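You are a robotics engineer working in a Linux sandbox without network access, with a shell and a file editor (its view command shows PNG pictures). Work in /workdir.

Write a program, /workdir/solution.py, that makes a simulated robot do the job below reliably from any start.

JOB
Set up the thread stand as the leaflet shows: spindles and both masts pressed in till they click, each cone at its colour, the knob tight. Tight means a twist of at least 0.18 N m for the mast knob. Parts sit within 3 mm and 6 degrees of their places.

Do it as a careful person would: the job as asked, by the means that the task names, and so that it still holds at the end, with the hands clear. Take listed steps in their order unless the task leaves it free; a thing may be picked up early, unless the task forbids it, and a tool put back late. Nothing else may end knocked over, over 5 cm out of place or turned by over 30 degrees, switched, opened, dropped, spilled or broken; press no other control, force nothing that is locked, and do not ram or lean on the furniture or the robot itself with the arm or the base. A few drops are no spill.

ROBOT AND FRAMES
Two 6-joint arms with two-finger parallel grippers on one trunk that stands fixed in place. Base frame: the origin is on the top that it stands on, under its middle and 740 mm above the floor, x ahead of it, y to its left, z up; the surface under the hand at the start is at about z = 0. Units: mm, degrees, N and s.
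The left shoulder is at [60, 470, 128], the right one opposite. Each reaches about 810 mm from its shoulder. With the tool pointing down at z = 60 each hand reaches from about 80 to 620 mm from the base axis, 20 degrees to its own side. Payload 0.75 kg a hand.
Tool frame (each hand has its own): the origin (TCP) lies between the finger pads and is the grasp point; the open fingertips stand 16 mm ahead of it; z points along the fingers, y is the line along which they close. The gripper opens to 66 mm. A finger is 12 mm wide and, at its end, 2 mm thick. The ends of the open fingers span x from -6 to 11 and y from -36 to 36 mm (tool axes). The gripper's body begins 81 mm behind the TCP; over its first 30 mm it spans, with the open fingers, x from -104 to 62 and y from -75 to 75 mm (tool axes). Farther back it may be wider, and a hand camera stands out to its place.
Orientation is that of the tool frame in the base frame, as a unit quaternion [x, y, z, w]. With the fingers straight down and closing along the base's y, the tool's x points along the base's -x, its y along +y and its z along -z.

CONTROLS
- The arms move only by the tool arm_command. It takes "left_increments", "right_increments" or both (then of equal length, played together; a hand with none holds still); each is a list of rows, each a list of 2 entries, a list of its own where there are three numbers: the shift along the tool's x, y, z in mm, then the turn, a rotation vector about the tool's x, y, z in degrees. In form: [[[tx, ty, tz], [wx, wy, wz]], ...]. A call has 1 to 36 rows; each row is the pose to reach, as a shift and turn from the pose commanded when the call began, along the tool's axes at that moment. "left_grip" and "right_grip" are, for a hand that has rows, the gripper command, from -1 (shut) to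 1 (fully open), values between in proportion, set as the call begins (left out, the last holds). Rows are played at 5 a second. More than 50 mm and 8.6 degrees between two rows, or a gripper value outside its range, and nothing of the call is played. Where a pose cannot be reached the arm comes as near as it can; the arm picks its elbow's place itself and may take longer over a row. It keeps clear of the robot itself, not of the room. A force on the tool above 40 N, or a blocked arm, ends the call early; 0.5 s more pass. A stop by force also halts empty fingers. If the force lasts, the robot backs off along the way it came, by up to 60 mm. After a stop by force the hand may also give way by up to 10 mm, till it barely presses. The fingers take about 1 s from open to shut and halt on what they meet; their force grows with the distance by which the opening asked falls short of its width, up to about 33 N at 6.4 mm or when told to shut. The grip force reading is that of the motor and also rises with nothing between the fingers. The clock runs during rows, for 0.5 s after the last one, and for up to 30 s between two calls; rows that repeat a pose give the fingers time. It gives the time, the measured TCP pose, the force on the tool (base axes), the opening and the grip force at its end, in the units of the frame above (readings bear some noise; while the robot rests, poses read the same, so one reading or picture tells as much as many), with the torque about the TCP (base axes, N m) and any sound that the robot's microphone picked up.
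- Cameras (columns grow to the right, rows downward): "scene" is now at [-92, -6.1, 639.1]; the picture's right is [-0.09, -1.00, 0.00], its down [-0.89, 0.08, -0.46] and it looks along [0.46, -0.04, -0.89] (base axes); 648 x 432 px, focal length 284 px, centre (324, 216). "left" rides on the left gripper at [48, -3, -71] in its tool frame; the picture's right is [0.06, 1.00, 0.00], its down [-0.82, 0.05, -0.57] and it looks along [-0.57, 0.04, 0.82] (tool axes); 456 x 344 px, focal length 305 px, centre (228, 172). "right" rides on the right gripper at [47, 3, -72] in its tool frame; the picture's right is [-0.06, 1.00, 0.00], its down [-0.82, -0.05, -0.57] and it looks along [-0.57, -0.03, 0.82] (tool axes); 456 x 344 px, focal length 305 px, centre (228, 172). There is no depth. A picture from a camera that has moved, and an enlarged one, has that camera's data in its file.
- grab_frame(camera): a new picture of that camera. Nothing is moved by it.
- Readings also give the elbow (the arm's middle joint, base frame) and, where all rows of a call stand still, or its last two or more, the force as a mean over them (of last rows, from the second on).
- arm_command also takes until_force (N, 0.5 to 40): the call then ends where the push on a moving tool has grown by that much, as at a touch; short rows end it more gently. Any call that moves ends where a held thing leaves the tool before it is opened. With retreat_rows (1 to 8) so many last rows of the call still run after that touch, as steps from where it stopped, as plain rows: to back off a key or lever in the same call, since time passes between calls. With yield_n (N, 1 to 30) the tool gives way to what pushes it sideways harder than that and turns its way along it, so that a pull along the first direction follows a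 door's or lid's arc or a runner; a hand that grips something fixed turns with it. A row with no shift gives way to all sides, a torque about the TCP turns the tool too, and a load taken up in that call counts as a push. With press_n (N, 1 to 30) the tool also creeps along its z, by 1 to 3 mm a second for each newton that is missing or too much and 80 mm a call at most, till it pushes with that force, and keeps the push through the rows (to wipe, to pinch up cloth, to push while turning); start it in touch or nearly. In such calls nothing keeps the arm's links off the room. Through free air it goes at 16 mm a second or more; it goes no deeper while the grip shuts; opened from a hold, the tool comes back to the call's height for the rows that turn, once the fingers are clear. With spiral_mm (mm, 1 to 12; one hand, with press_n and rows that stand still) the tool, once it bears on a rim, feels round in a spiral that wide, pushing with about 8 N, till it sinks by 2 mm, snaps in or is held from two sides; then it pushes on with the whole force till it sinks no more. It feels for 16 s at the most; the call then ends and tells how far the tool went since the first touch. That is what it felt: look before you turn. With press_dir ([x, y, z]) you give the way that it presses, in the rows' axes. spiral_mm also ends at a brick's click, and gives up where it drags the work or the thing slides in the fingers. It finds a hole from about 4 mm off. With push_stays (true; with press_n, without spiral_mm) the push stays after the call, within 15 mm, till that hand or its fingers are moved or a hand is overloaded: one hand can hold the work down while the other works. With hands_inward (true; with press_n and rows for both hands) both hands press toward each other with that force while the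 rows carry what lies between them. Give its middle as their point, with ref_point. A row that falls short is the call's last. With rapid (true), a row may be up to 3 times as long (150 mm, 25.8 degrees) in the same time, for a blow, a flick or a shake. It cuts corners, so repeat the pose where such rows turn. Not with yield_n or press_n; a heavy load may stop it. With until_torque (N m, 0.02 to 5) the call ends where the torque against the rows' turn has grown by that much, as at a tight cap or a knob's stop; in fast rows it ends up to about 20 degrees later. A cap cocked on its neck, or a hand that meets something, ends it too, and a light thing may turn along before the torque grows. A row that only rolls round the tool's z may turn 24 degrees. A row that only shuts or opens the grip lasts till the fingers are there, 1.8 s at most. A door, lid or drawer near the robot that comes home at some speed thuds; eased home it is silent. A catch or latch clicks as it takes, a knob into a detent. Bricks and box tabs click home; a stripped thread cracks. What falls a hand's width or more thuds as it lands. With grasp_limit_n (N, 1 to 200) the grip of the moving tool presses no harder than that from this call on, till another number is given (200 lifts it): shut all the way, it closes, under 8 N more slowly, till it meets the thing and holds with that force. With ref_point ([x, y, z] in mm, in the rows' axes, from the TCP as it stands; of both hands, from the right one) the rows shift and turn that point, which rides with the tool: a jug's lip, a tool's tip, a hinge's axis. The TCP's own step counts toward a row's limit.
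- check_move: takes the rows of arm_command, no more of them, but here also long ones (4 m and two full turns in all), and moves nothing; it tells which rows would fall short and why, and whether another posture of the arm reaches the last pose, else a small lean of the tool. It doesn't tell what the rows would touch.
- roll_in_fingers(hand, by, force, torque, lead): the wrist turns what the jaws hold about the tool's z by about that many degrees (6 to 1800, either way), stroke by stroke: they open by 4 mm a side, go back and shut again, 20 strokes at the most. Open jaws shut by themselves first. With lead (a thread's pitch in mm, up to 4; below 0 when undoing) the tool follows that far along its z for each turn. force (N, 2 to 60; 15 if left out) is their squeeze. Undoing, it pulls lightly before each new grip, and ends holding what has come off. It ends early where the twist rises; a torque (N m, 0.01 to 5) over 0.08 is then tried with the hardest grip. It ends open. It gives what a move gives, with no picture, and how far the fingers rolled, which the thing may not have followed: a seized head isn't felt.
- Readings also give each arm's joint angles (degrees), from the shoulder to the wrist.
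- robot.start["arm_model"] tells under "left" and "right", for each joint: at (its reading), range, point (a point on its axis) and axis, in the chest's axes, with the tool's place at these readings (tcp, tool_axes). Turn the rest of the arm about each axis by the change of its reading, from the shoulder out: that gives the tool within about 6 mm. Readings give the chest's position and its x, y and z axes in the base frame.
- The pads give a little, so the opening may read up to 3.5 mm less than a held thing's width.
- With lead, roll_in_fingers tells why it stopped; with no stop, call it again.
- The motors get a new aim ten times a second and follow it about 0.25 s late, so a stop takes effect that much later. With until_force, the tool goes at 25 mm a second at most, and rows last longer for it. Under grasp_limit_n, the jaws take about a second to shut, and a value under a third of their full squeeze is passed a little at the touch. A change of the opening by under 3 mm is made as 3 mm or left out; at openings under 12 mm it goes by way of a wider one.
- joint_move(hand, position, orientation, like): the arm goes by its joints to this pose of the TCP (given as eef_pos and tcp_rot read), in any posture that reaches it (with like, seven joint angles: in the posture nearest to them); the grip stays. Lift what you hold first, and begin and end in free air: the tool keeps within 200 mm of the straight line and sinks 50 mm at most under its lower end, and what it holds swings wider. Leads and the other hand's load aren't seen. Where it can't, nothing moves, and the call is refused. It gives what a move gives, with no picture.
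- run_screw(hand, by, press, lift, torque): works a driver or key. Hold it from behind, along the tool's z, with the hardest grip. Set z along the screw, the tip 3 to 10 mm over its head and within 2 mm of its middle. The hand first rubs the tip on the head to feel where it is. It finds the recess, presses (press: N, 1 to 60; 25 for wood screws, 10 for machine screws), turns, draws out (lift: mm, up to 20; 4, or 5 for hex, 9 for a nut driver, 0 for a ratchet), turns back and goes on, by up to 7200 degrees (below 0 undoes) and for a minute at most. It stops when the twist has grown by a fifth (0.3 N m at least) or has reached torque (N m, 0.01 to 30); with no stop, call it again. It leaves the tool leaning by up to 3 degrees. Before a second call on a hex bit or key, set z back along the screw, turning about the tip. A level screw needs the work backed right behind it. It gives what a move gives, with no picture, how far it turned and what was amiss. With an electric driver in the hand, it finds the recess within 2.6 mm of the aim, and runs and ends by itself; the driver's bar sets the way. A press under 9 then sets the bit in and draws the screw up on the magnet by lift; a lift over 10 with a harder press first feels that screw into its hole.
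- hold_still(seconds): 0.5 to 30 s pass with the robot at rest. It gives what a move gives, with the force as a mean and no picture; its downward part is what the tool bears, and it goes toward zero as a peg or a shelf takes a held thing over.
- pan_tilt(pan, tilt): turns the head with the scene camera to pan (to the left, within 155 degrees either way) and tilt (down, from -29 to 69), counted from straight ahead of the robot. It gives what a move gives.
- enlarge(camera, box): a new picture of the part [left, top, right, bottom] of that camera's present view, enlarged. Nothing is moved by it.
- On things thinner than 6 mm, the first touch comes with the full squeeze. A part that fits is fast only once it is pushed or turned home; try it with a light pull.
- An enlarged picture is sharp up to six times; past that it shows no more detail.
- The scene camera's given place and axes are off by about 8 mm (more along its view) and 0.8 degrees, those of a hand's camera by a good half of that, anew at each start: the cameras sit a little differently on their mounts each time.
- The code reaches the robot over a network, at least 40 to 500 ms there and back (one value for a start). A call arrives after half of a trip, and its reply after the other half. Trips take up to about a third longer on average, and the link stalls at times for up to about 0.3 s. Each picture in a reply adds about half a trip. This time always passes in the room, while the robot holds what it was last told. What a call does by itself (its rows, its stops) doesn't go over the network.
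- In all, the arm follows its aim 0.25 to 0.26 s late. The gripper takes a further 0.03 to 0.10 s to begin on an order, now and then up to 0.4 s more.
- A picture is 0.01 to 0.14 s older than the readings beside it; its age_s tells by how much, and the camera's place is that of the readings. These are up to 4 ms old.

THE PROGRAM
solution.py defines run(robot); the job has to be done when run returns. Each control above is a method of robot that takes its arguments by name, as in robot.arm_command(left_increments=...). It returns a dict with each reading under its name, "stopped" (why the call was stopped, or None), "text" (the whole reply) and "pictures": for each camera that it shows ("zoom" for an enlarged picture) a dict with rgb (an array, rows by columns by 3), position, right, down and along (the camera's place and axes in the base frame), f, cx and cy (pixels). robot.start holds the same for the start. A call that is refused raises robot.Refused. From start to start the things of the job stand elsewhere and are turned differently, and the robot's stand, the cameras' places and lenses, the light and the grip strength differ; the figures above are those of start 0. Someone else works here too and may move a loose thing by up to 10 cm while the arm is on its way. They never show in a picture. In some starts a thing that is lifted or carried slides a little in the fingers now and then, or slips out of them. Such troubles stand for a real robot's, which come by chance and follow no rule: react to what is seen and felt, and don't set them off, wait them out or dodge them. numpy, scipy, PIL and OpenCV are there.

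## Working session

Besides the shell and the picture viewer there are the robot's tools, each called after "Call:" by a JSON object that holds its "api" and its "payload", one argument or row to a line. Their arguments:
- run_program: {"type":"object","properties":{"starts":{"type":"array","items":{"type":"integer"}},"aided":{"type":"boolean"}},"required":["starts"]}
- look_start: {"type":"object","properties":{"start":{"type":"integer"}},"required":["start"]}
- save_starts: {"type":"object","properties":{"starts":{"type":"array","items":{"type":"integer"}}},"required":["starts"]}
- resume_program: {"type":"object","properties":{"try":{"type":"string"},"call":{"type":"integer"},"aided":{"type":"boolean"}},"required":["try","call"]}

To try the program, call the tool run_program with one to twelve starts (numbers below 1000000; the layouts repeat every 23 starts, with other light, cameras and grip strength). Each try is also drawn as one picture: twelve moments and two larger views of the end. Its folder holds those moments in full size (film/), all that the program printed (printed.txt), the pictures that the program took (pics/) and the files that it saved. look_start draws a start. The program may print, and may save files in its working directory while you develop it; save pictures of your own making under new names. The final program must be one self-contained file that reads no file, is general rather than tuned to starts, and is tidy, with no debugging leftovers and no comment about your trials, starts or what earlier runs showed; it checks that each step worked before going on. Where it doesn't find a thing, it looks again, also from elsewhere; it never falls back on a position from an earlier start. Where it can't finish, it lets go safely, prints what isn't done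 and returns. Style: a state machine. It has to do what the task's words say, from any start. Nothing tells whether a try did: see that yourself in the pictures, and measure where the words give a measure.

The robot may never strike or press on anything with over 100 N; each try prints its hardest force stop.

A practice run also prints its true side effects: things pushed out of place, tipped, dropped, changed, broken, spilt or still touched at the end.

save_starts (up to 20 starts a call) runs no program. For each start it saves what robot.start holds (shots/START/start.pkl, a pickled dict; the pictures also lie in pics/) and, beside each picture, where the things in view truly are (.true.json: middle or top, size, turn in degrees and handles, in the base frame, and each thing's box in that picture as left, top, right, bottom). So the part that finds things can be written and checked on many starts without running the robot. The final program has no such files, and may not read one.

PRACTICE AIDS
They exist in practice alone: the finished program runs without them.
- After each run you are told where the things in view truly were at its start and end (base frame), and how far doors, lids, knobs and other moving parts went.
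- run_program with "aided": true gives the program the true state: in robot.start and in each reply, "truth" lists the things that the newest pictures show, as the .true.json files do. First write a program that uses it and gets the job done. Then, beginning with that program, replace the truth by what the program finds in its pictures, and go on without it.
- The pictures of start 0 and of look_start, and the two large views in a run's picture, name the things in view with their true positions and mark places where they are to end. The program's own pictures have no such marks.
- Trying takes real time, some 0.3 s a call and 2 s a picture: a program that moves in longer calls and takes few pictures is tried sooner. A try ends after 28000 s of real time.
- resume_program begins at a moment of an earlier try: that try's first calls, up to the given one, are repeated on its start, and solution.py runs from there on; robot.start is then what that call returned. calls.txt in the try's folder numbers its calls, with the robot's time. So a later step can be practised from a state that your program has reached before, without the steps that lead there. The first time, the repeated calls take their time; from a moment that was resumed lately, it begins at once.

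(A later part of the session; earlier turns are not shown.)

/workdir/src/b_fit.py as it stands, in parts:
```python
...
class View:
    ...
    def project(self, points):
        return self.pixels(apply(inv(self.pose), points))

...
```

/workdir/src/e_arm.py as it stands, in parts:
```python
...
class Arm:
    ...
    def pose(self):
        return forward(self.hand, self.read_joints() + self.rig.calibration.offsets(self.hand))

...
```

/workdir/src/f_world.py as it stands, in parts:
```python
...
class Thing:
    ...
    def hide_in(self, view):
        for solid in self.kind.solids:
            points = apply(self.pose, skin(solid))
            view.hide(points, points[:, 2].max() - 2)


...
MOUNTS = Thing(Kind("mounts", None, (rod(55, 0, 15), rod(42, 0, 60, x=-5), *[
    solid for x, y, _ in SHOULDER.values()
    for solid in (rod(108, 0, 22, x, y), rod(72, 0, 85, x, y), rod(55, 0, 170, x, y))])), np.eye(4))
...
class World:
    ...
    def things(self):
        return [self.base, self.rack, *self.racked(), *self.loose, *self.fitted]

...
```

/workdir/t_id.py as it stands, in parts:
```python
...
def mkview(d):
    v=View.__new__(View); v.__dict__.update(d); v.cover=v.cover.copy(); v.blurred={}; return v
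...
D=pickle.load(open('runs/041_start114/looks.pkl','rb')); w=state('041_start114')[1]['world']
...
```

```bash
cd /workdir && cat src/a_core.py src/b_fit.py
```

```text
"""Sets up the overlock thread stand as its leaflet shows.

The program finds the parts with the scene camera, calibrates both arms on the stand's
base, slides the base to where the arms can work on it, and fits the parts in the
leaflet's order. Lengths are in mm and angles in radians; poses are 4 x 4 matrices.
"""
import functools
import itertools
from dataclasses import dataclass

import cv2
import numpy as np
from scipy.spatial.transform import Rotation

DEG = np.pi / 180
UP = np.array([0.0, 0.0, 1.0])
HANDS = ("left", "right")
np.set_printoptions(precision=2, suppress=True, linewidth=170)  #DEV
LOG = open("log.txt", "w") if __name__ != "offline" else None  #DEV
def log(*a): print(*a, file=LOG, flush=True)  #DEV


class Setback(Exception):
    """A step did not work; the state machine looks again and has another go."""


# ---------------------------------------------------------------- geometry

def turn(rotvec):
    return cv2.Rodrigues(np.array(rotvec, float))[0]


def rotvec(R):
    return Rotation.from_matrix(R[:3, :3]).as_rotvec()


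def rot_z(a):
    c, s = np.cos(a), np.sin(a)
    return np.array([[c, -s, 0], [s, c, 0], [0, 0, 1]])


def rot_y(a):
    c, s = np.cos(a), np.sin(a)
    return np.array([[c, 0, s], [0, 1, 0], [-s, 0, c]])


def pose(p=(0, 0, 0), R=np.eye(3)):
    T = np.eye(4)
    T[:3, :3], T[:3, 3] = R, p
    return T


def flat(x, y, yaw=0.0, z=0.0):
    return pose((x, y, z), rot_z(yaw))


def inv(T):
    return pose(-T[:3, :3].T @ T[:3, 3], T[:3, :3].T)


def apply(T, points):
    return np.asarray(points, float) @ T[:3, :3].T + T[:3, 3]


def shifted(T, by):
    return pose(by) @ T


def nudge(x):
    """The pose of a shift x[:3] and a rotation vector x[3:]."""
    return pose(x[:3], turn(x[3:]))


def twist(T):
    return np.r_[T[:3, 3], rotvec(T)]


def yaw_of(T):
    return np.arctan2(T[1, 0], T[0, 0])


def lean_of(T):
    return np.arccos(np.clip(T[2, 2], -1, 1))


def wrap(a, period=2 * np.pi):
    return (a + period / 2) % period - period / 2


def norm(v):
    return np.linalg.norm(v, axis=-1)


def gap(A, B):
    """Distance between two poses, seen from above."""
    return norm(A[:2, 3] - B[:2, 3])


def effort(A, B):
    """The length of a move, with a degree of turn counted as 4 mm."""
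    cosine = np.clip((np.sum(A[:3, :3] * B[:3, :3]) - 1) / 2, -1, 1)
    return max(norm(A[:3, 3] - B[:3, 3]), 4 * np.arccos(cosine) / DEG)


def between(A, B, shares):
    turned = rotvec(inv(A) @ B)
    return [pose(A[:3, 3] + s * (B[:3, 3] - A[:3, 3]), A[:3, :3] @ turn(s * turned)) for s in shares]


def straight(A, B, step):
    """Poses on the straight way from A to B, slowing down at both ends."""
    n = int(1.5 * effort(A, B) / step) + 1
    return between(A, B, (1 - np.cos(np.pi * np.arange(1, n + 1) / n)) / 2)


def tool_down(p, heading, tilt=0.0):
    """The tool at p, its camera looking along heading, its fingers tilted that way."""
    return pose(p, rot_z(heading) @ rot_y(np.pi - tilt))


def heading_of(T):
    return np.arctan2(-T[0, 1], T[1, 1])


# ---------------------------------------------------------------- arm kinematics

SHOULDER = {"left": np.array([60.0, 470.0, 128.0]), "right": np.array([60.0, -470.0, 128.0])}
UPPER_ARM = np.array([59.55, 0.0, 300.0])
FOREARM, HAND = 300.0, 199.73
JOINT_LOW = np.array([-150, -70, 24, -120, 12, -163]) * DEG
JOINT_HIGH = np.array([150, 66, 168, 120, 120, 163]) * DEG


def links(hand, q):
    """Where the upper arm's corner, the elbow and the wrist are, and the tool's pose."""
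    R = rot_z(q[0]) @ rot_y(q[1])
    corner = SHOULDER[hand] + R[:, 2] * UPPER_ARM[2]
    elbow = SHOULDER[hand] + R @ UPPER_ARM
    R = R @ rot_y(q[2])
    wrist = elbow + R[:, 2] * FOREARM
    R = R @ rot_z(q[3]) @ rot_y(q[4]) @ rot_z(q[5])
    return corner, elbow, wrist, pose(wrist + R[:, 2] * HAND, R)


def forward(hand, q):
    return links(hand, q)[3]


def difference(T, S):
    """The shift and the turn from S to T, in the base's axes."""
    return np.r_[(T - S)[:3, 3], rotvec(T @ inv(S))]


def jacobian(hand, q):
    return np.transpose([difference(forward(hand, q + dq), forward(hand, q)) for dq in 1e-5 * np.eye(6)]) / 1e-5


def inverse(hand, T):
    """Joint angles for a tool pose, elbow up; None beyond the arm's reach."""
    w = T[:3, 3] - T[:3, 2] * HAND - SHOULDER[hand]
    upper, d = norm(UPPER_ARM), norm(w)
    if not 20 < d < upper + FOREARM:
        return None
    bend = np.arctan2(UPPER_ARM[0], UPPER_ARM[2])
    waist = np.arctan2(w[1], w[0])
    shoulder = (np.arctan2(norm(w[:2]), w[2]) - bend
                - np.arccos((upper ** 2 + d ** 2 - FOREARM ** 2) / (2 * upper * d)))
    elbow = np.pi + bend - np.arccos((upper ** 2 + FOREARM ** 2 - d ** 2) / (2 * upper * FOREARM))
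    M = (rot_z(waist) @ rot_y(shoulder + elbow)).T @ T[:3, :3]
    return np.array([waist, shoulder, elbow, np.arctan2(M[1, 2], M[0, 2]),
                     np.arccos(np.clip(M[2, 2], -1, 1)), np.arctan2(M[2, 1], -M[2, 0])])


def joint_room(q):
    """How far each joint is from the ends of its range, and the arm from folding onto itself."""
    folded = 0.22 * q[1] + q[2] + 0.3 * q[4] * np.cos(q[3])
    return np.r_[np.minimum(q - JOINT_LOW, JOINT_HIGH - q), 167 * DEG - folded]


def joint_margin(q):
    return -np.pi if q is None else joint_room(q).min()


def joint_friction(hand, q):
    """How far each joint sags under its aim, and how far it trails it when it moves."""
    _, elbow, wrist, T = links(hand, q)
    out = rot_z(q[0])[:, 0]
    reach = [(p - SHOULDER[hand]) @ out for p in (elbow, wrist, T[:3, 3])]
    load = np.dot(reach, [0.0091, 0.0084, 0.0029])
    sag = np.array([0, -0.1 - 0.174 * load, -0.33, 0, -0.4 * (reach[2] - reach[1]) / 300, 0])
    trail = np.array([0.09, 0.55 + 0.082 * abs(load), 0.42, 0.11, 0.21, 0.15])
    return sag * DEG, trail * DEG


# ---------------------------------------------------------------- fitting outlines to pictures

# What tells a thing's side of an edge from the other side, as weights on log R, G, B.
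BRIGHT = np.ones(3) / 3
DARK = -BRIGHT
GREY = np.array([0.55, -1.95, 1.4])     # against the table's green and the rack's wood, lit or in shadow
BLACK = GREY + 0.4 * DARK
SHINY = GREY + 0.7 * BRIGHT
RED = np.array([0.7, -0.7, 0.0])
ANY = np.zeros(3)

# Log red and log blue over green, less those of the table.
TABLE_CHROMA = np.float32([-0.24, -0.12])
COLOURS = {"table": (0, 0), "white": (0.2, 0.08), "black": (0.2, 0.08), "wood": (0.5, -0.2), "red": (1.0, 0.1),
           "orange": (0.8, -0.36), "teal": (-0.5, 0.17), "purple": (0.53, 0.7), "yellow": (0.3, -0.8)}
NEAREST_COLOUR = np.argmin([norm(np.dstack(np.mgrid[-64:64, -64:64]) / 50 - c) for c in COLOURS.values()], 0)


class View:
    """A picture, with the pose that its camera reported and the pose that it really had.

    cover holds for each pixel the height below which something else hides what is there.
    """

    def __init__(self, picture, camera):
        self.camera, self.rgb, self.f = camera, picture["rgb"], picture["f"]
        u, _, vt = np.linalg.svd(np.array([picture[k] for k in ("right", "down", "along")]).T)
        self.reported = self.pose = pose(picture["position"], u @ vt)
        self.centre = np.array([picture["cx"], picture["cy"]])
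        self.size = np.array(self.rgb.shape[1::-1])
        self.cover = np.full(self.rgb.shape[:2], -np.inf, "f4")
        self.blurred = {}

    def soft(self, sigma):
        if sigma not in self.blurred:
            self.blurred[sigma] = np.log(cv2.GaussianBlur(self.rgb.astype("f4"), (0, 0), sigma) + 30)
        return self.blurred[sigma]

    def pixels(self, in_camera):
        return in_camera[..., :2] / np.maximum(in_camera[..., 2:], 1) * self.f + self.centre

    def project(self, points):
        return self.pixels(apply(inv(self.pose), points))

    def rays(self, uv):
        xy = (np.asarray(uv, float) - self.centre) / self.f
        return np.concatenate([xy, np.ones_like(xy[..., :1])], -1) @ self.pose[:3, :3].T

    def on_plane(self, uv, z):
        """The points at height z that these pixels show."""
        rays = self.rays(uv)
        return self.pose[:3, 3] + rays * (z - self.pose[2, 3]) / np.minimum(rays[..., 2:], -1e-3)

    def at(self, image, uv):
        i = np.clip(uv, 0, self.size - 1).astype(int)
        return image[i[..., 1], i[..., 0]]

    def sees(self, uv, z):
        return ((uv > 3) & (uv < self.size - 3)).all(-1) & (z > self.at(self.cover, uv))

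    def hide(self, points, top=np.inf, margin=2.5):
        """Covers what lies behind a convex body with these corners, up to the height top."""
        c = apply(inv(self.pose), points)
        c = c[c[:, 2] > 15]
        if len(c) > 2:
            hull, mask = cv2.convexHull(self.pixels(c).astype("i4")), np.zeros(self.cover.shape, "u1")
            cv2.fillConvexPoly(mask, hull, 1)
            cv2.polylines(mask, [hull], True, 1, int(2 * margin * self.f / np.median(c[:, 2])) + 2)
            v, u = np.nonzero(mask)
            rays, middle = self.rays(np.c_[u, v]), points[:, :2].mean(0)
            away = max(norm(middle - self.pose[:2, 3]) - norm(points[:, :2] - middle).max(), 0)
            met = self.pose[2, 3] + away * rays[:, 2] / (norm(rays[:, :2]) + 1e-9)
            self.cover[v, u] = np.maximum(self.cover[v, u], np.minimum(met, top))

    def news(self, earlier=None):
        """The pixels near uncovered edges, but for those that an earlier view from the same place has too."""
        busy = self.cover == -np.inf
        for image in (self.soft(1.5), self.soft(1.5) - (earlier.soft(1.5) if earlier else 0)):
            slope = norm(np.dstack(np.gradient(image, axis=(0, 1))))
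            busy &= slope > 3.5 * np.median(slope)
        return cv2.dilate((cv2.blur(busy.astype("f4"), (11, 11)) > 0.25).astype("u1"), np.ones((9, 9))) > 0

    def sample(self, uv, sigma):
        return sample(self.soft(sigma), uv)

    def colours(self):
        """For each pixel, its place in COLOURS, judged against the table's green."""
        light = np.log(cv2.GaussianBlur(self.rgb.astype("f4"), (0, 0), 1.2) + 10)
        chroma = light[..., ::2] - light[..., 1:2]
        green = (chroma.mean(-1) < -0.12) & (np.abs(chroma[..., 0] - chroma[..., 1]) < 0.3)
        chroma -= np.median(chroma[green], 0) if green.sum() > 500 else TABLE_CHROMA
        steps = np.clip(chroma * 50 + 64.5, 0, 127).astype("u1")
        colours = NEAREST_COLOUR[steps[..., 0], steps[..., 1]]
        table, level = (colours == 0).astype("f4"), light.mean(-1)
        near = [cv2.blur(cv2.blur(a, (121, 121)), (121, 121)) for a in (level * table, table)]
        around = (near[0] + 0.01 * np.median(level)) / (near[1] + 0.01)
        colours[(colours == 1) & (level < around - 0.25)] = 2
        colours[(colours == 0) & (level < around - 0.55)] = 2
        return colours

    def shows(self, colour, points):
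        """Which of these points are in view, and which of those have this colour."""
        c = apply(inv(self.pose), points)
        uv = self.pixels(c)
        seen = self.sees(uv, np.asarray(points)[..., 2]) & (c[..., 2] > 20)
        return seen, seen & (self.at(self.colours, uv) == list(COLOURS).index(colour))


def sample(image, uv):
    points = (uv - 0.5).astype("f4").reshape(-1, 2)
    padded = np.pad(points, ((0, 256 - len(points) % 256), (0, 0))).reshape(-1, 256, 2)
    values = cv2.remap(image, padded, None, cv2.INTER_LINEAR, borderMode=cv2.BORDER_REPLICATE)
    return values.reshape((-1,) + image.shape[2:])[:len(points)].reshape(uv.shape[:-1] + image.shape[2:])


class Outline:
    """Points on the edges of a thing that can be seen from eye, in the thing's frame, as is up."""

    def __init__(self, eye, up):
        self.eye, self.up, self.rows = eye, up, []

    def add(self, points, along, outward, contrast, shown=True):
        rows = np.hstack(np.broadcast_arrays(points, along, outward, contrast))
        self.rows.append(rows[np.broadcast_to(shown, len(rows))])

    def line(self, a, b, outward, contrast, n):
        a, b = np.array(a, float), np.array(b, float)
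        steps = (np.arange(n)[:, None] + 0.7) / (n + 0.4)
        self.add(a + (b - a) * steps, (b - a) / norm(b - a), outward, contrast)

    def ring(self, centre, radius, contrast, n, facing=(-2, 2)):
        """A level circle, as far as its cosine towards the eye lies within facing."""
        a = np.arange(n) * 2 * np.pi / n
        out = np.c_[np.cos(a), np.sin(a), np.zeros(n)]
        points = np.add(centre, radius * out)
        cosine = ((self.eye - points) * out).sum(1) / norm(self.eye - points)
        self.add(points, np.cross(UP, out), out, contrast, (cosine > facing[0]) & (cosine < facing[1]))

    def flanks(self, r0, z0, r1, z1, contrast, n):
        """The two silhouette lines of a cone round the z axis."""
        cosine = (r0 + (r1 - r0) / (z1 - z0) * (self.eye[2] - z0)) / (norm(self.eye[:2]) + 1e-9)
        if abs(cosine) < 0.95:
            for side in (-1, 1):
                out = rot_z(np.arctan2(self.eye[1], self.eye[0]) + side * np.arccos(cosine))[:, 0]
                self.line(out * r0 + UP * z0, out * r1 + UP * z1, out, contrast, n)

    def rectangle(self, centre, half, contrast, spacing, near=True, far=True):
        """A level rectangle; near and far choose the sides that face the eye or face away."""
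        for axis, side in itertools.product((0, 1), (-1, 1)):
            out, along = np.eye(3)[axis] * side, np.eye(3)[1 - axis] * half[1 - axis]
            middle = np.add(centre, out * half[axis])
            if near if (self.eye - middle) @ out > 0 else far:
                n = max(3, round(2 * half[1 - axis] / spacing))
                self.line(middle - along, middle + along, out, contrast, n)

    def post(self, half, z0, z1, contrast, n):
        """The two silhouette edges of an upright square bar."""
        for sx, sy in itertools.product((-1, 1), (-1, 1)):
            if (self.eye[0] * sx > half) != (self.eye[1] * sy > half):
                out = np.array([sx, sy, 0.0])
                self.line(out * half + UP * z0, out * half + UP * z1, out, contrast, n)

    def silhouette(self, sections, contrast, spacing):
        """The border of a body that runs through these rings of corners, seen from any side."""
        ahead = sections.mean((0, 1)) - self.eye
        axes = np.linalg.svd(ahead[None])[2][1:].T

        def seen(points):
            return ((points - self.eye) @ axes / ((points - self.eye) @ ahead)[:, None] * (ahead @ ahead)).astype("f4")
        hulls = [corners[cv2.convexHull(seen(corners), returnPoints=False)[:, 0]]
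                 for corners in np.concatenate([sections[:-1], sections[1:]], 1)]
        borders = [seen(hull) for hull in hulls]
        for hull, border in zip(hulls, borders):
            ends = np.cumsum(norm(np.roll(border, -1, 0) - border))
            steps = np.arange(spacing / 2, ends[-1], spacing)
            i = np.searchsorted(ends, steps)
            along = (np.roll(hull, -1, 0) - hull)[i]
            points = hull[i] + along * (1 - (ends[i] - steps) / np.diff(ends, prepend=0)[i])[:, None]
            out = np.cross(along, points - self.eye)
            out *= (np.sign((out * (points - hull.mean(0))).sum(1)) / norm(out))[:, None]
            free = [all(cv2.pointPolygonTest(b, p, False) < 0 for b in borders) for p in seen(points + 0.7 * out).tolist()]
            self.add(points, along / norm(along)[:, None], out, contrast, np.array(free, bool))


def outline_in(view, shape, T):
    """A shape's edge points at pose T that the view shows: points, pixels, normals, contrasts."""
    M = inv(view.pose) @ T
    outline = Outline(inv(M)[:3, 3], T[2, :3])
    shape(outline)
    points, along, out, contrast = np.split(np.vstack(outline.rows), 4, axis=1)
    in_camera = apply(M, points)
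    uv = view.pixels(in_camera)
    normal = (view.pixels(apply(M, points + 0.1 * along)) - uv)[:, ::-1] * [1, -1]
    normal /= norm(normal)[:, None] + 1e-9
    normal *= np.where(((view.pixels(apply(M, points + 0.1 * out)) - uv) * normal).sum(1) < 0, -1, 1)[:, None]
    shown = view.sees(uv, apply(T, points)[:, 2]) & (in_camera[:, 2] > 20)
    return points[shown], uv[shown], normal[shown], contrast[shown]


def edge_strength(step, contrast):
    return np.where(contrast.any(-1), (step * contrast).sum(-1), 0.58 * norm(step))


def nearest_edges(view, uv, normal, contrast, reach):
    """How far along each normal the best edge lies, in pixels, and how strong it is."""
    step = 1.0 if reach <= 6 else 2.0 if reach <= 16 else 3.0
    t = np.arange(-np.ceil(reach / step) - 2, np.ceil(reach / step) + 3) * step
    across = (normal[:, ::-1] * [1, -1])[:, None, None] * (np.array([-1.5, 0, 1.5]) * step)[:, None]
    profile = view.sample(uv[:, None, None] + normal[:, None, None] * t[:, None, None] + across, 0.7 * step).mean(2)
    s = edge_strength(profile[:, :-2] - profile[:, 2:], contrast[:, None])
    middle, t = s[:, 1:-1], t[2:-2]
    peak = (middle >= s[:, :-2]) & (middle > s[:, 2:]) & (middle > 0)
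    i = np.arange(len(uv))
    j = np.argmax(np.where(peak, np.sqrt(np.abs(middle)) * np.exp(-0.5 * (t / reach) ** 2), -1), 1)
    a, b, c = s[i, j], s[i, j + 1], s[i, j + 2]
    offset = t[j] + step * np.clip(0.5 * (a - c) / np.minimum(a - 2 * b + c, -1e-9), -0.5, 0.5)
    return offset, np.where(peak[i, j], b, 0)


class Fit:
    """A shape's pose fitted to the edges in some views, starting from a guess.

    quality is the share of the outline in view that was found, faint edges counting less,
    count the number of points found, and information the inverse covariance of the pose.
    """

    def __init__(self, views, shape, guess, spread, reaches=(12, 8, 5, 3, 2, 2), faint=0.03):
        self.pose, self.quality, self.count, self.information = guess, 0.0, 0, np.zeros((6, 6))
        moved = np.zeros(6)
        for reach in reaches:
            rows = np.vstack([self.measure(view, shape, reach) for view in views])
            shown = len(rows)
            rows = rows[rows[:, 7] > faint]
            if len(rows) < 6:
                self.quality, self.count = 0.0, 0
                return
            J, offset, trust = rows[:, :6] @ spread, rows[:, 6], np.minimum(rows[:, 7] / (4 * faint), 1)
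            step = np.zeros(6)
            for scale in np.maximum(reach / np.array([2, 3, 4, 5]), 0.5):
                weight = trust / (1 + ((offset - J @ step) / scale) ** 2) ** 2 / (2 * scale) ** 2
                step = np.linalg.solve(J.T @ (J * weight[:, None]) + np.eye(6), J.T @ (weight * offset) - moved)
            moved += step
            self.pose = self.pose @ nudge(spread @ step)
            found = np.abs(offset - J @ step) < 0.6 * max(reach, 2)
            self.count, self.quality = int(found.sum()), np.sqrt(trust[found]).sum() / shown
            self.information = rows[:, :6].T @ (rows[:, :6] * weight[:, None])

    def measure(self, view, shape, reach):
        points, uv, normal, contrast = outline_in(view, shape, self.pose)
        if not len(points):
            return np.zeros((0, 8))
        M = inv(view.pose) @ self.pose
        c = apply(M, points)
        g = np.c_[normal, -(normal * c[:, :2]).sum(1) / c[:, 2]] * view.f / c[:, 2:] @ M[:3, :3]
        return np.c_[g, np.cross(points, g), np.transpose(nearest_edges(view, uv, normal, contrast, reach))]


def spread(shift, rise=0.0, lean=0.0, yaw=0.0, pivot=0.0):
    """How far a pose may be off in its own axes, leaning about a point at height pivot."""
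    modes = np.diag(np.r_[np.broadcast_to(shift, 2), rise, np.broadcast_to(lean, 2), yaw].astype(float))
    modes[:3, 3:] = np.cross(UP * pivot, modes[3:, 3:].T).T
    return modes


def search(view, shape, T, spans, about=None, step=3.0, count=1, cap=0.25):
    """The poses near T at which a shape's outline meets the most edges, with their scores.

    spans tells how far it may be shifted along and turned about the axes of the frame about.
    """
    about = T if about is None else about
    outline = outline_in(view, shape, T)
    points, uv, normal, contrast = (column[::len(column) // 130 + 1] for column in outline)
    if len(uv) < 8:
        return [(T, -1.0)]
    local, to_camera = apply(inv(about) @ T, points), inv(view.pose) @ about
    travels = np.array([np.median(norm(view.pixels(apply(to_camera @ nudge(x), local)) - uv)) for x in np.diag(spans)])
    while np.prod(2 * np.round(travels / step) + 1) > 12000:
        step *= 1.15
    steps = [np.arange(-n, n + 1) / max(n, 1) for n in np.round(travels / step)]
    nudges = np.array(list(itertools.product(*steps))) * spans
    moved = local @ Rotation.from_rotvec(-nudges[:, 3:]).as_matrix() + nudges[:, None, :3]
    at, half, sigma = view.pixels(apply(to_camera, moved)), normal * step * 0.8, round(0.7 * step, 1)
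    strength = edge_strength(view.sample(at - half, sigma) - view.sample(at + half, sigma), contrast)
    scores = (np.clip(strength, -cap / 3, cap) * view.sees(at, apply(T, points)[:, 2])).mean(1) / cap
    best = []
    for _ in range(count):
        i = scores.argmax()
        best.append((about @ nudge(nudges[i]) @ inv(about) @ T, scores[i]))
        scores[np.abs(((at - at[i]) * normal).sum(-1)).mean(1) < 1.5 * step] = -1
    return best


def locate(view, shape, guess, spans, loose, about=None):
    """The best fit of a shape, tried at the guess and at the likeliest poses within spans of it."""
    starts = [guess] + [T for T, _ in search(view, shape, guess, spans, about, count=4)]
    fits = [Fit([view], shape, T, loose, reaches=(6, 4, 3, 2, 2)) for T in starts]
    expected = 0.7 * len(outline_in(view, shape, guess)[0])
    for fit in fits:
        fit.quality *= min(1, (len(outline_in(view, shape, fit.pose)[0]) + 1) / (expected + 1))
    return max(fits, key=lambda fit: fit.quality - 0.002 * effort(fit.pose, guess))
```

```bash
cd /workdir && cat src/c_shapes.py src/d_rig.py src/i_dev.py
```

```text
# ---------------------------------------------------------------- the parts

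# Each part's frame lies in the middle of its underside. The base's x runs along its row of seats.
SEATS = {"orange": -145.0, "teal": -60.0, "purple": 60.0, "yellow": 145.0}
SEAT_RADIUS, SEAT_TOP, PLATE_TOP, SOCKET_TOP = 28.0, 23.2, 11.3, 39.0
TAG_Y = -41.2


def base_shape(o):
    for x in SEATS.values():
        o.ring((x, 0, SEAT_TOP), SEAT_RADIUS, BRIGHT, 28)
        o.ring((x, 0, SEAT_TOP - 0.5), 3.64, DARK, 10, facing=(-0.2, 2))
        o.rectangle((x, TAG_Y, PLATE_TOP), (19.6, 7.1), ANY, 5)
    o.rectangle((0, -3.45, PLATE_TOP), (184.25, 48.05), BRIGHT, 9, near=False)
    o.rectangle((0, 0, SOCKET_TOP), (14.2, 14.2), BRIGHT, 6)
    o.rectangle((0, 0, SOCKET_TOP), (7.9, 7.9), DARK, 4)


def rack_shape(o):
    o.rectangle((0, 0, 25), (97, 20), RED, 5, near=False)
    o.rectangle((0, 0, 0), (97, 20), RED, 5, far=False)


def spindle_shape(o):
    o.ring((0, 0, 87), 3.5, GREY if norm(o.eye - UP * 87) > 75 else ANY, 28)
    o.ring((0, 0, 10), 5.8, ANY, 16, facing=(0.1, 2))
    o.flanks(5.8, 14, 5.8, 78, ANY, 8)


def holder_shape(o):
    o.ring((0, 0, 32), 6.4, DARK, 16)
    o.ring((0, 0, 32), 13.2, BLACK, 24, facing=(-2, -0.4))
    o.ring((0, 0, 32), 13.2, BRIGHT, 16, facing=(-0.1, 2))
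    o.ring((0, 0, 4), 23.9, BLACK, 40, facing=(-0.3, 0))
    o.ring((0, 0, 0), 23.9, BLACK, 40, facing=(0, 2))


def cone_shape(o):
    o.ring((0, 0, 86.5), 12.8, BRIGHT, 28, facing=(0.15, 2))
    if o.eye[2] - 95 < 0.3 * norm(o.eye[:2]):
        return CONE.silhouette(o)
    o.ring((0, 0, 95), 12.8, BRIGHT, 28, facing=(-2, 0))
    o.ring((0, 0, 95), 8.8, DARK, 24)
    o.ring((0, 0, 82.7), 21.3, ANY, 32, facing=(-2, -0.2))
    o.ring((0, 0, 7), 29.8, ANY, 32, facing=(0, 2))
    o.flanks(29.8, 8, 21.8, 78, ANY, 14)


def mast_shape(o):
    o.rectangle((0, 0, 158), (4.7, 4.7), GREY, 1.5)
    o.rectangle((0, 0, 141), (7.7, 7.7), GREY, 2, far=False)
    o.post(7.7, 5, 141, ANY, 20)
    o.rectangle((0, 0, 0), (7.7, 7.7), ANY, 3, far=False)


def extension_shape(o):
    o.ring((0, 0, 115), 1.9, ANY, 16, facing=(-2, -0.1))
    o.flanks(2.7, 108, 2.7, 113, ANY, 3)
    o.rectangle((0, 0, 104), (4.7, 4.7), ANY, 1.5, far=False)
    o.rectangle((0, 0, 90), (7.6, 7.6), GREY, 2, far=False)
    o.post(7.6, 45, 90, ANY, 8)
    o.rectangle((0, 0, 26.4), (7.7, 7.7), BRIGHT, 2, far=False)
    o.rectangle((0, 0, 0), (9.2, 9.2), BLACK, 2.5, far=False)
    o.post(9.2, 0, 20, BLACK, 5)


def bar_shape(o):
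    o.rectangle((0, 0, 14), (160, 11.6), BLACK, 6, near=False)
    o.rectangle((0, 0, 0), (160, 11.6), BLACK, 6, far=False)
    o.rectangle((0, 0, 13.3), (5.15, 5.15), DARK, 2.5)
    for x in SEATS.values():
        o.ring((x, 0, 14.7), 6.9, BRIGHT, 14)
        o.ring((x, 0, 14.7), 2.8, DARK, 8)


def knob_shape(o):
    o.ring((0, 0, 16), 15, RED, 32, facing=(-2, 0))
    o.ring((0, 0, 0.7), 15, RED, 32, facing=(0.05, 2))
    o.ring((0, 0, 18), 13.06, ANY, 32)


def knob_hole_shape(o):
    o.ring((0, 0, 0), 3, DARK, 32)


def upturned_knob_shape(o):
    KNOB.silhouette(o)
    knob_hole_shape(o)


def finger_corners(opening, side):
    """A finger's corners as the hand's camera sees them, from its outer side round its tip."""
    corners = np.array([[15.97, 15.29, -20], [9.56, 1.22, 11.76], [6.7, -1.46, 11.76],
                        [0.68, -1.5, 11.33], [-9.71, 1.12, -20]])
    return (corners + [0, opening / 2, 0]) * [1, side, 1]


def open_fingers_shape(o):
    for side in (-1, 1):
        outer, tip, front, back, inner = finger_corners(66, side)
        o.line(tip, outer, (1, 0, 1), DARK, 20)
        o.line(front, back, (0, -side, 0), DARK, 8)
        o.line(back, inner, (0, -side, 0), DARK, 20)


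def block(half_x, half_y, bottom, top, x=0.0, y=0.0, radius=0.0):
    """A solid: an upright box, widened all round by radius."""
    return x, y, half_x, half_y, radius, bottom, top


def rod(radius, bottom, top, x=0.0, y=0.0):
    return block(0, 0, bottom, top, x, y, radius)


@functools.cache
def skin(solid, spacing=12.0):
    """Points all over a solid's sides."""
    x, y, half_x, half_y, radius, bottom, top = solid
    if radius:
        a = np.linspace(0, 2 * np.pi, max(8, int(7 * radius / spacing)), endpoint=False)
        rim = radius * np.c_[np.cos(a), np.sin(a)]
    else:
        xs, ys = (np.linspace(-h, h, int(2 * h / spacing) + 2) for h in (half_x, half_y))
        rim = np.array([(u, v) for u in xs for v in ys if abs(u) == half_x or abs(v) == half_y])
    heights = np.linspace(bottom, top, int((top - bottom) / (2 * spacing)) + 2)
    return np.array([(x + u, y + v, z) for z in heights for u, v in rim])


@dataclass(eq=False)
class Kind:
    """A kind of thing: how it looks, and for a part how it is held and where it goes."""

    name: str
    shape: object
    solids: tuple
    patch: tuple = None     # the solid that shows the thing's colour
    profile: tuple = None   # its half width at some heights
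    contrast: tuple = None  # what sets it off from its background
    sides: int = 0          # turns about z that leave it the same; 0 for a round thing
    grip: float = 0.0       # height of the fingers' hold on it
    width: float = 0.0      # its width there
    tilts: tuple = None     # how far the hand may be tilted on it, backward and forward
    entry: float = 0.0      # its height over the table where it meets its place on the stand
    seat: float = 0.0       # and where it is home
    drop: float = 4.0       # it may be let go this far above its seat

    def skin(self):
        return np.vstack([skin(solid) for solid in self.solids])

    @property
    def height(self):
        return max(solid[-1] for solid in self.solids)

    def sections(self):
        a = np.arange(self.sides or 24) * 2 * np.pi / (self.sides or 24) + np.pi / 4
        rim = np.c_[np.cos(a), np.sin(a), 0 * a] * (np.sqrt(2) if self.sides else 1)
        return np.array([rim * half + UP * z for half, z in self.profile])

    def silhouette(self, o):
        """Its shape when it has fallen over. The sides of a square part mirror the table; only its upper face shows."""
        corners = np.argsort(self.sections[0] @ o.up)[-2 if self.sides else 0:]
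        o.silhouette(self.sections[:, corners], self.contrast, 1.6 + self.height / 80)

    def lying(self):
        """Its pose on its side, with its middle over the origin and its top towards x."""
        half, z = np.transpose(self.profile)
        height, slope = min((np.max(half * np.cos(s) + (z - self.height / 2) * np.sin(s)), s) for s in np.arange(0, 30, 0.5) * DEG)
        return pose(UP * height, rot_y(np.pi / 2 + slope)) @ pose(-UP * self.height / 2)

    def rests(self):
        """The poses in which it can come to rest at the origin, each with its shape there."""
        rests = [(T, self.shape) for T in turned_round(max(2 * self.solids[0][2], 30), self.sides or np.inf)]
        if self.profile:
            rests += [(T @ self.lying, self.silhouette) for T in turned_round(max(self.height, 48))]
        return rests + [(UPTURNED, upturned_knob_shape)] * (self is KNOB)

    def tumbles(self):
        """Likewise for when it has come down on something else, at any slant."""
        tumbles = []
        for lean in np.array([0, 13, 27, 50, 72, 90, 108]) * DEG if self.profile else ():
            slanted = pose(R=rot_y(lean)) @ pose(-UP * self.height / 2)
            slanted = shifted(slanted, -UP * apply(slanted, self.sections)[..., 2].min())
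            tumbles += [(T @ slanted, self.shape if lean < 30 * DEG else self.silhouette)
                        for T in turned_round(max(self.height, 64) * np.sin(lean))]
        return tumbles


def turned_round(size, sides=1):
    """Turns about z, so close together that no heading of a thing of this size is missed."""
    period = 2 * np.pi / sides
    return [flat(0, 0, yaw) for yaw in np.linspace(0, period, int(period * size / 14) + 1, endpoint=False)]


BASE = Kind("base", base_shape,
            (block(185, 48.5, 0, PLATE_TOP, y=-3.5), block(14.2, 14.2, 0, SOCKET_TOP),
             *[rod(SEAT_RADIUS, 0, SEAT_TOP, x) for x in SEATS.values()]),
            patch=block(185, 48.5, 11, 12, y=-3.5), sides=1)
RACK = Kind("rack", rack_shape, (block(97, 20, 0, 25),), patch=block(97, 20, 5, 24), sides=2)
SPINDLE = Kind("spindle", spindle_shape, (rod(5.8, 0, 87),),
               profile=((3.6, 0), (3.6, 10), (5.8, 10), (5.8, 81), (3.5, 87)), contrast=SHINY,
               grip=64, width=11.6, tilts=(-20 * DEG, 20 * DEG), entry=SEAT_TOP, seat=12.7)
HOLDER = Kind("cone holder", holder_shape, (rod(24, 0, 5), rod(17.5, 5, 32)), patch=rod(17, 2, 28),
              profile=((23.9, 0), (23.9, 4), (18, 4), (15, 30), (13.2, 32)), contrast=BLACK,
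              grip=18, width=33.5, tilts=(-15 * DEG, 30 * DEG), entry=99.7, seat=SEAT_TOP, drop=20)
CONE = Kind("cone", cone_shape, (rod(30, 0, 30), rod(27.2, 30, 60), rod(23.8, 60, 83), rod(12.8, 83, 95)),
            profile=((23, 0), (23, 7), (29.5, 7), (21.3, 82), (12.8, 85.5), (12.8, 95)), contrast=ANY,
            patch=rod(23, 8, 70), grip=66, width=47, tilts=(-40 * DEG, 50 * DEG), entry=99.7, seat=26, drop=22)
MAST = Kind("lower mast", mast_shape, (block(8, 8, 0, 141), block(5, 5, 141, 158)), sides=4,
            profile=((7.8, 0), (7.8, 141), (4.8, 141), (4.8, 158)), contrast=ANY,
            grip=125, width=15.5, tilts=(-20 * DEG, 20 * DEG), entry=SOCKET_TOP, seat=12, drop=10)
EXTENSION = Kind("mast extension", extension_shape,
                 (block(9.5, 9.5, 0, 24), block(7.8, 7.8, 24, 90), block(5, 5, 90, 104), rod(3, 104, 115)),
                 profile=((9.3, 0), (9.3, 22), (7.7, 22), (7.7, 90), (4.8, 90), (4.8, 104), (2.6, 104), (2.6, 115)), contrast=ANY,
                 patch=rod(9, 2, 20), sides=4, grip=68, width=15.3, tilts=(-20 * DEG, 20 * DEG), entry=170, seat=151.5)
BAR = Kind("guide bar", bar_shape, (block(160, 11.6, 0, 14.7),), patch=block(160, 11.6, 7, 14), sides=2,
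           grip=9.5, width=23.2, tilts=(-15 * DEG, 15 * DEG), entry=266.5, seat=241.5, drop=5.5)
KNOB = Kind("knob", knob_shape, (rod(15, 0, 18),), patch=rod(14, 3, 17),
            profile=((15, 0), (15, 16), (13, 18)), contrast=RED,
            grip=12, width=29, tilts=(-30 * DEG, 30 * DEG), entry=266.5, seat=261)

ORDER = (SPINDLE, HOLDER, CONE, MAST, EXTENSION, BAR, KNOB)
CLICK_IN = (SPINDLE, MAST, EXTENSION)
UPTURNED = pose(UP * KNOB.height, rot_y(np.pi))

# Where the spindles and the lower mast stand in their rack, along it and up.
RACK_SLOTS = [(SPINDLE, x, 15.0) for x in (-77.0, -39.0, -1.0, 37.0)] + [(MAST, 77.0, 4.0)]


# ---------------------------------------------------------------- the hand

PAD = np.array([2.5, 0.0, 9.0])     # where the fingers hold a thing, in the tool's frame
TIPS = np.array([3.0, 0.0, 16.0])   # where the shut fingers end
RAIL = block(24, 56, -120, -78)     # the fingers slide along it

# Points all over the hand but for its fingers: rail, wrist, camera and the housing opposite it.
PALM = np.vstack([skin(solid) for solid in (
    RAIL, block(12, 56, -120, -78), rod(34, -200, -120), block(20, 14, -95, -62, x=44),
    block(41, 24, -145, -85, x=-65), block(41, 12, -145, -85, x=-65))])


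def finger_points(opening, side, back=-78.0):
    """Points all over a finger, from its tip to so far behind the TCP."""
    points = []
    for z in np.linspace(16, back, int((16 - back) / 12) + 1):
        s = (16 - z) / 94
        for x, y in itertools.product(np.linspace(-2 - 26 * s, 9.5 + 18 * s, 2 + int(4 * s)),
                                      np.linspace(-1.5 + 7 * s, 1.5 + 40 * s, 2 + int(2.9 * s))):
            points.append((x, side * (opening / 2 + y), z))
    return np.array(points)


@functools.cache
def hand_points(opening):
    return np.vstack([PALM, finger_points(opening, -1), finger_points(opening, 1)])


# ---------------------------------------------------------------- calibration

class Calibration:
    """Estimates how the cameras and joints differ from their readings, and where the base is.

    Every picture of the base or of the open fingers gives that thing's pose relative to
    the camera; one least-squares problem makes all of them agree.
    """

    SCENE = slice(0, 6)
    JOINTS = {"left": slice(6, 12), "right": slice(18, 24)}
    MOUNT = {"left": slice(12, 18), "right": slice(24, 30)}
    PRIOR = np.r_[9, 9, 12, [0.8 * DEG] * 3,
                  np.tile(np.r_[np.array([1.2, 0.5, 0.5, 3, 2, 2]) * DEG, 4, 4, 4, [0.45 * DEG] * 3], 2)]
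    NOISE = np.r_[0.3, 0.3, 0.4, [0.08 * DEG] * 3]

    def __init__(self, start):
        self.x = np.zeros(len(self.PRIOR))
        self.sightings = []
        self.reported_mount = {hand: inv(read_pose(start, hand)) @ View(start["pictures"][hand], hand).reported
                               for hand in HANDS}

    def offsets(self, hand):
        return self.x[self.JOINTS[hand]]

    def mount(self, hand, x=None):
        return self.reported_mount[hand] @ nudge((self.x if x is None else x)[self.MOUNT[hand]])

    def camera(self, name, reported, x=None):
        """The true pose of a camera that reports this one."""
        x = self.x if x is None else x
        if name == "scene":
            return reported @ nudge(x[self.SCENE])
        q = inverse(name, reported @ inv(self.reported_mount[name]))
        return forward(name, q + x[self.JOINTS[name]]) @ self.mount(name, x)

    def base(self):
        return flat(*self.x[-3:])

    def base_has_moved(self, guess):
        self.x = np.r_[self.x, guess[:2, 3], yaw_of(guess)]

    def misfit(self, x, name, reported, index, camera_in_thing, weights):
        if index is None:
            thing_in_camera = inv(self.mount(name, x))
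        else:
            thing_in_camera = inv(self.camera(name, reported, x)) @ flat(*x[index:index + 3])
        return weights @ twist(camera_in_thing @ thing_in_camera)

    def add(self, view, fit, of_base=True):
        H = fit.information
        H = H - H @ np.linalg.solve(H + np.diag(self.NOISE ** -2), H)
        values, vectors = np.linalg.eigh(H)
        weights = (vectors * np.sqrt(np.maximum(values, 0))).T
        name, index = view.camera, len(self.x) - 3
        sighting = (name, view.reported, index if of_base else None, inv(fit.pose) @ view.pose, weights)
        own = np.r_[self.SCENE] if name == "scene" else np.r_[self.JOINTS[name], self.MOUNT[name]]
        columns = np.r_[own, index:index + 3]
        slopes = [self.misfit(self.x + dx, *sighting) - self.misfit(self.x, *sighting)
                  for dx in 1e-5 * np.eye(len(self.x))[columns]]
        self.sightings.append((sighting, columns, np.transpose(slopes) / 1e-5))
        self.solve()

    def solve(self):
        n = len(self.PRIOR)
        prior = np.r_[self.PRIOR, np.tile([100, 100, 1], (len(self.x) - n) // 3)] ** -2.0
        for round_ in range(6):
            H, g = np.diag(prior), np.r_[prior[:n] * self.x[:n], np.zeros(len(self.x) - n)]
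            for sighting, columns, J in self.sightings:
                r = self.misfit(self.x, *sighting)
                weight = 1 / np.sqrt(1 + r @ r / 16) if round_ else 1
                H[np.ix_(columns, columns)] += weight * J.T @ J
                g[columns] += weight * J.T @ r
            self.x = self.x - np.linalg.solve(H, g)
        self.residuals = np.array([norm(self.misfit(self.x, *s[0])) for s in self.sightings]).round(1)  #DEV


def read_pose(reading, hand):
    return pose(reading[hand + "_eef_pos"], Rotation.from_quat(reading[hand + "_tcp_rot"]).as_matrix())
import os, pickle  #DEV
DEV_SETBACKS = 9  #DEV
TRACE = []  #DEV
KINDS = {k.name: k for k in ORDER + (BASE, RACK)}  #DEV
class _P(pickle.Pickler):  #DEV
    def persistent_id(self, o): return ("kind", o.name) if isinstance(o, Kind) else ("obj", type(o).__name__, o.__dict__, id(o)) if type(o).__name__ in ("Thing", "World", "Carry", "Pull", "Calibration") else None  #DEV
class _U(pickle.Unpickler):  #DEV
    memo_ = None  #DEV
    def persistent_load(self, p):  #DEV
        if p[0] == "kind": return KINDS[p[1]]  #DEV
        self.memo_ = self.memo_ or {}  #DEV
        if p[3] not in self.memo_: o = object.__new__(globals()[p[1]]); o.__dict__.update(p[2]); self.memo_[p[3]] = o  #DEV
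        return self.memo_[p[3]]  #DEV
def dump(job, state):  #DEV
    n = getattr(job.rig, "calls", 0); log("== #%d %s t=%.0f" % (n, state.__name__, job.rig.reading["time"]))  #DEV
    if state.__name__ in ("choose", "make_room", "calibrate"): return  #DEV
    os.makedirs("st", exist_ok=True); pickle.dump(TRACE, open("trace.pkl", "wb"))  #DEV
    d = {k: v for k, v in job.__dict__.items() if k not in ("rig", "overview", "complete")}  #DEV
    with open("st/%04d.pkl" % n, "wb") as f: _P(f).dump((state.__name__, d, job.rig.calibration, {h: a.aim for h, a in job.rig.arms.items()}, n))  #DEV
def resume(robot):  #DEV
    if not os.path.exists("/workdir/resume.pkl") or robot.start["time"] == 0: return False  #DEV
    Calibration.__init__ = lambda *a: None; job = Job(robot)  #DEV
    name, d, job.rig.calibration, aims, job.rig.calls = _U(open("/workdir/resume.pkl", "rb")).load()  #DEV
    job.__dict__.update(d)  #DEV
    for h in HANDS: job.rig.arms[h].aim = aims[h]  #DEV
    job.run(getattr(job, name)); return True  #DEV
def note(tag, view, shape, guess, fit):  #DEV
    d = twist(inv(guess) @ fit.pose) / np.r_[1, 1, 1, DEG, DEG, DEG]  #DEV
    log("   #%d %s q=%.2f n=%d" % (view.number, tag, fit.quality, fit.count), "d", d.round(1), "at", fit.pose[:3, 3].round(1))  #DEV
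    if LOG is None: return  #DEV
    os.makedirs("dbg", exist_ok=True); img = view.rgb.copy()  #DEV
    img[view.cover > 0] //= np.array([1, 1, 2], "u1")  #DEV
    for T, col in ((guess, (0, 255, 255)), (fit.pose, (255, 0, 0))):  #DEV
        for p in outline_in(view, shape, T)[1]: cv2.circle(img, (int((p[0] - .5) * 16), int((p[1] - .5) * 16)), 13, col, -1, cv2.LINE_AA, 4)  #DEV
    cv2.putText(img, "%d %s %.2f" % (view.number, tag, fit.quality), (4, 16), 0, .55, (255, 255, 0), 1)  #DEV
    cv2.imwrite("dbg/%04d_%s.jpg" % (view.number, tag), img[..., ::-1])  #DEV
    np.savez_compressed("dbg/%04d_%s.npz" % (view.number, tag), pose=view.pose, cover=view.cover, guess=guess, fit=fit.pose, rgb=view.rgb, f=view.f, centre=view.centre)  #DEV
```

```bash
cd /workdir && cat t_id.py; cat t_lean.py; cat t_hunt.py; cat off.py; cat t_st.py
```

```text
from t_lean import *
from t_st import state
import sys
def mkview(d):
    v=View.__new__(View); v.__dict__.update(d); v.cover=v.cover.copy(); v.blurred={}; return v
cases=[]
D=pickle.load(open('runs/041_start114/looks.pkl','rb')); w=state('041_start114')[1]['world']
w.slots=[s for s in w.slots if s[1] in(-1.0,77.0)]
for p,vs in D['looks'][:3]:
    for pair in ((0,1),(0,2),(1,2)):
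        views=[mkview(vs[i]) for i in pair]
        for v in views:
            for k in [MOUNTS]+w.things(): k.hide_in(v)
        cases.append(('114',SPINDLE,np.array(p,float),views))
for names in (('0330','0342'),('0361','0372'),('0393','0424')):
    cases.append(('lean',HOLDER,np.array([191,-199,16.]),[npzview('036_start5',n) for n in names]))
for r in sorted(glob.glob('runs/036_*'))+['runs/040_start114']:
    fs=sorted(glob.glob(r+'/dbg/*examine*.npz')); fs=[f for f in fs if '040' not in r or 'extension' not in f][:12]
    for a,b in zip(fs[::2],fs[1::2]):
        k=[k for k in ORDER if k.name.split()[-1]==a[:-4].split('_')[-1]][0]
        cases.append((r[5:]+' '+a.split('/')[-1][:4],k,apply(np.load(a)['guess'],UP*k.height/2),[npzview(r[5:],f.split('/')[-1][:-4]) for f in (a,b)]))
if __name__=='__main__':
  imgs=[]
  for i,(name,k,p,views) in enumerate(cases):
    if len(sys.argv)>1 and not eval(sys.argv[1]): continue
    t=time.time(); fit=identify(views,k,p)
    print(i,name,k.name,p.round(),'->',fit and ('q %.2f'%fit.quality,apply(fit.pose,UP*k.height/2).round(),fit.pose[:3,2]),'%.0fs'%(time.time()-t),flush=True)
    if fit:
        img=np.hstack([draw(v,fit.shape,fit.pose) for v in views]); cv2.putText(img,'%d %.2f'%(i,fit.quality),(5,30),0,1,(255,255,0),2); cv2.imwrite('view/id%02d.png'%i,img[...,::-1])
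from off import *
import time
def npzview(run,name):
    d=np.load(glob.glob(f'/workdir/runs/{run}/dbg/{name}*.npz')[0])
    if 'rgb' not in d: 
        v,d=dbgview(run,name); v.cover=d['cover']; return v
    v=View(dict(rgb=d['rgb'],f=float(d['f']),cx=d['centre'][0],cy=d['centre'][1],right=d['pose'][:3,0],down=d['pose'][:3,1],along=d['pose'][:3,2],position=d['pose'][:3,3]),'right'); v.cover=d['cover']; return v
if __name__=='__main__':
  imgs=[]
  for names in (('0330','0342'),('0361','0372'),('0393','0424'),('0270','0272')):
    vs=[npzview('036_start5',n) for n in names]; t=time.time()
    fit=identify(vs,HOLDER,np.array([191,-199,16.]) if names[0]!='0270' else np.array([165,-104,16.]),True)
    print(names,round(fit.quality,2),fit.pose[:3,3],'lean',lean_of(fit.pose)/DEG,fit.pose[:3,2],time.time()-t)
    imgs+=[draw(v,fit.shape,fit.pose) for v in vs]
  cv2.imwrite('view/m.png',np.vstack([np.hstack(imgs[:3]),np.hstack(imgs[3:6])])[...,::-1])
from t_fall import *
from t_fall2 import best
import io
from t_ov import overview
def scene(s):
    d=drops(s); v=mk(*d['overview']); w=World(); w.bare,w.wall_distance=d['bare'],d['wall']
    w.base,w.rack,w.slots=Thing(BASE,d['base'],'white'),Thing(RACK,d['rack'],'wood'),[]
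    o=np.array({0:(-3,1,0),9:(1,1,0),13:(7,5,0)}[s]); T=[]
    for t in d['truth']:
        c=np.array(t['centre'])+o
        if t['name']=='thread guide bar': T.append(Thing(BAR,fit_standing(v,BAR,flat(*c[:2],t['yaw']*DEG)).pose,'black'))
        if t['name'] not in K: continue
        k=K[t['name']]
        P=best(v,k,c)[0].pose if t['tilt'] else fit_standing(v,k,flat(*c[:2],t['yaw']*DEG,c[2]-k.height/2)).pose
        th=Thing(k,P,None if k in(SPINDLE,MAST) else 'black')
        if k is CONE: th.colour=max(SEATS,key=lambda col:th.share(v,col))
        T.append(th)
    g,sc=candidates(v,KNOB,'red',1,w.taken([w.base]))[0]; T.append(Thing(KNOB,fit_standing(v,KNOB,g).pose,'red'))
    return d,w,T
class A:
    def __init__(s,h): s.hand=h
    def pose(s): return PARK[s.hand]
    hide_in=Arm.hide_in
if sys.argv[0]=='t_hunt.py':
  for s in map(int,sys.argv[1:]):
    d,w,T=scene(s); ref=overview(f'034_start{s}'); w.find_rack(mk(*d['overview']))
    for th in T:
        if is_upright(th.pose) and th.kind in (CONE,HOLDER,BAR) : continue
        v=mk(*d['overview']); w.loose=[t for t in T if t is not th]
        for h in HANDS: A(h).hide_in(v)
        off.LOG=io.StringIO(); t0=time.time(); r=w.hunt(v,Thing(th.kind,None,th.colour),ref)
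        print(s,th,th.middle().round(),'lean %.0f'%(lean_of(th.pose)/DEG),'%.0fs'%(time.time()-t0),'OK' if r and norm((r[0].middle()-th.middle())[:2])<20 else 'MISS',len(r),' |'.join(l.split(str(th))[1] for l in off.LOG.getvalue().split('\n')[:3] if l),flush=True)
    img=v.rgb.copy(); img[v.cover>0]//=np.array([1,1,2],'u1'); cv2.imwrite(f'view/c{s}.png',img[...,::-1])
"""offline: load the program's modules"""
import glob as _g
from tl import scatter,loadpic,save,pickle,glob,json,os
__name__='offline'
for _f in sorted(_g.glob('/workdir/src/[a-z]_*.py')): exec(compile(open(_f).read(),_f,'exec'))
def draw(v,shape,T,img=None,col=(255,0,0),k=1):
    img=cv2.resize(v.rgb,None,fx=k,fy=k,interpolation=cv2.INTER_CUBIC) if img is None else img
    for p in outline_in(v,shape,T)[1]*k: cv2.circle(img,(int((p[0]-.5)*16),int((p[1]-.5)*16)),13,col,-1,cv2.LINE_AA,4)
    return img
def start(s): return pickle.load(open(f'/workdir/shots/{s}/start.pkl','rb'))
def truth(s): return json.load(open(f'/workdir/shots/{s}/pics/000_scene.true.json'))['things']

def dbgview(run,name,f=None):
    """the View of dbg/<name>.npz, with its raw picture"""
    d=np.load(glob.glob(f'/workdir/runs/{run}/dbg/{name}*.npz')[0]); best=None
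    for j in glob.glob(f'/workdir/runs/{run}/pics/*_[lr]*.json'):
        p=json.load(open(j)); e=np.linalg.norm(np.array(p['position'])-d['pose'][:3,3])
        if e<60:
            img=cv2.imread(glob.glob(f'/workdir/runs/{run}/dbg/{name}*.jpg')[0]); raw=cv2.imread(j.replace('.json','.png'))
            e=np.median(np.abs(img[...,1].astype(int)-raw[...,1]))+np.abs(img[...,1].astype(int)-raw[...,1]).mean()
            if best is None or e<best[0]: best=(e,j)
    v=View(loadpic(best[1].replace('.json','.png')),'left' if 'left' in best[1] else 'right'); v.pose=d['pose']
    return v,d
from off import *
from off import _U
def state(run,n=None):
    fs=sorted(glob.glob(f'/workdir/runs/{run}/st/*.pkl')); f=fs[-1] if n is None else f'/workdir/runs/{run}/st/{n:04d}.pkl'
    name,d,cal,aims,n=_U(open(f,'rb')).load(); return name,d,cal,aims
def why(hand,T,opening,w,load=None):
    q=inverse(hand,T); out={'joint':None if q is None else (joint_room(q)/DEG).round().tolist()}
    if q is None: return out
    P=apply(T,hand_points(round(opening)))
    for t in [MOUNTS]+w.things():
        c=Obstacles([t],w.wall_distance).clearance(P) if t is not MOUNTS else Obstacles([],w.wall_distance).clearance(P)
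        if c<20: out[str(t)+str(t.pose[:2,3].round())]=round(float(c),1)
    out['all']=round(float(clearance(hand,T,opening,w.obstacles())),1); return out
```

```bash
cd /workdir && cat > t_c.py <<'E'
from t_id import *
p,vs=D['looks'][0]
ims=[]
for d in vs:
    v=mkview(d)
    for k in [MOUNTS]+w.things(): k.hide_in(v)
    img=v.rgb.copy(); img[v.cover>20]//=np.array([1,1,2],'u1')
    u=v.project(np.array([392,-221,62.])); cv2.circle(img,tuple(u.astype(int)),3,(255,0,0),-1)
    ims.append(img); print(v.pose[:3,3])
cv2.imwrite('view/m.png',np.hstack(ims)[...,::-1]); print(p, w.rack.pose, w.slots)
E
python3 t_c.py
```

```text
[ 303.66 -243.3   243.72]
[ 484.05 -314.12  193.54]
[310.97 -66.17 176.98]
(387, -225, 62) [[   0.19    0.98    0.    393.6 ]
 [  -0.98    0.19    0.   -286.9 ]
 [   0.      0.      1.      0.  ]
 [   0.      0.      0.      1.  ]] [(Kind(name='spindle', shape=<function spindle_shape at 0x7fc919ac0720>, solids=((0.0, 0.0, 0, 0, 5.8, 0, 87),), patch=None, profile=((3.6, 0), (3.6, 10), (5.8, 10), (5.8, 81), (3.5, 87)), contrast=array([ 0.78, -1.72,  1.63]), sides=0, grip=64, width=11.6, tilts=(-0.3490658503988659, 0.3490658503988659), entry=23.2, seat=12.7, drop=4.0), -1.0, 15.0), (Kind(name='lower mast', shape=<function mast_shape at 0x7fc919ac0900>, solids=((0.0, 0.0, 8, 8, 0.0, 0, 141), (0.0, 0.0, 5, 5, 0.0, 141, 158)), patch=None, profile=((7.8, 0), (7.8, 141), (4.8, 141), (4.8, 158)), contrast=array([0., 0., 0.]), sides=4, grip=125, width=15.5, tilts=(-0.3490658503988659, 0.3490658503988659), entry=39.0, seat=12, drop=10), 77.0, 4.0)]
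```

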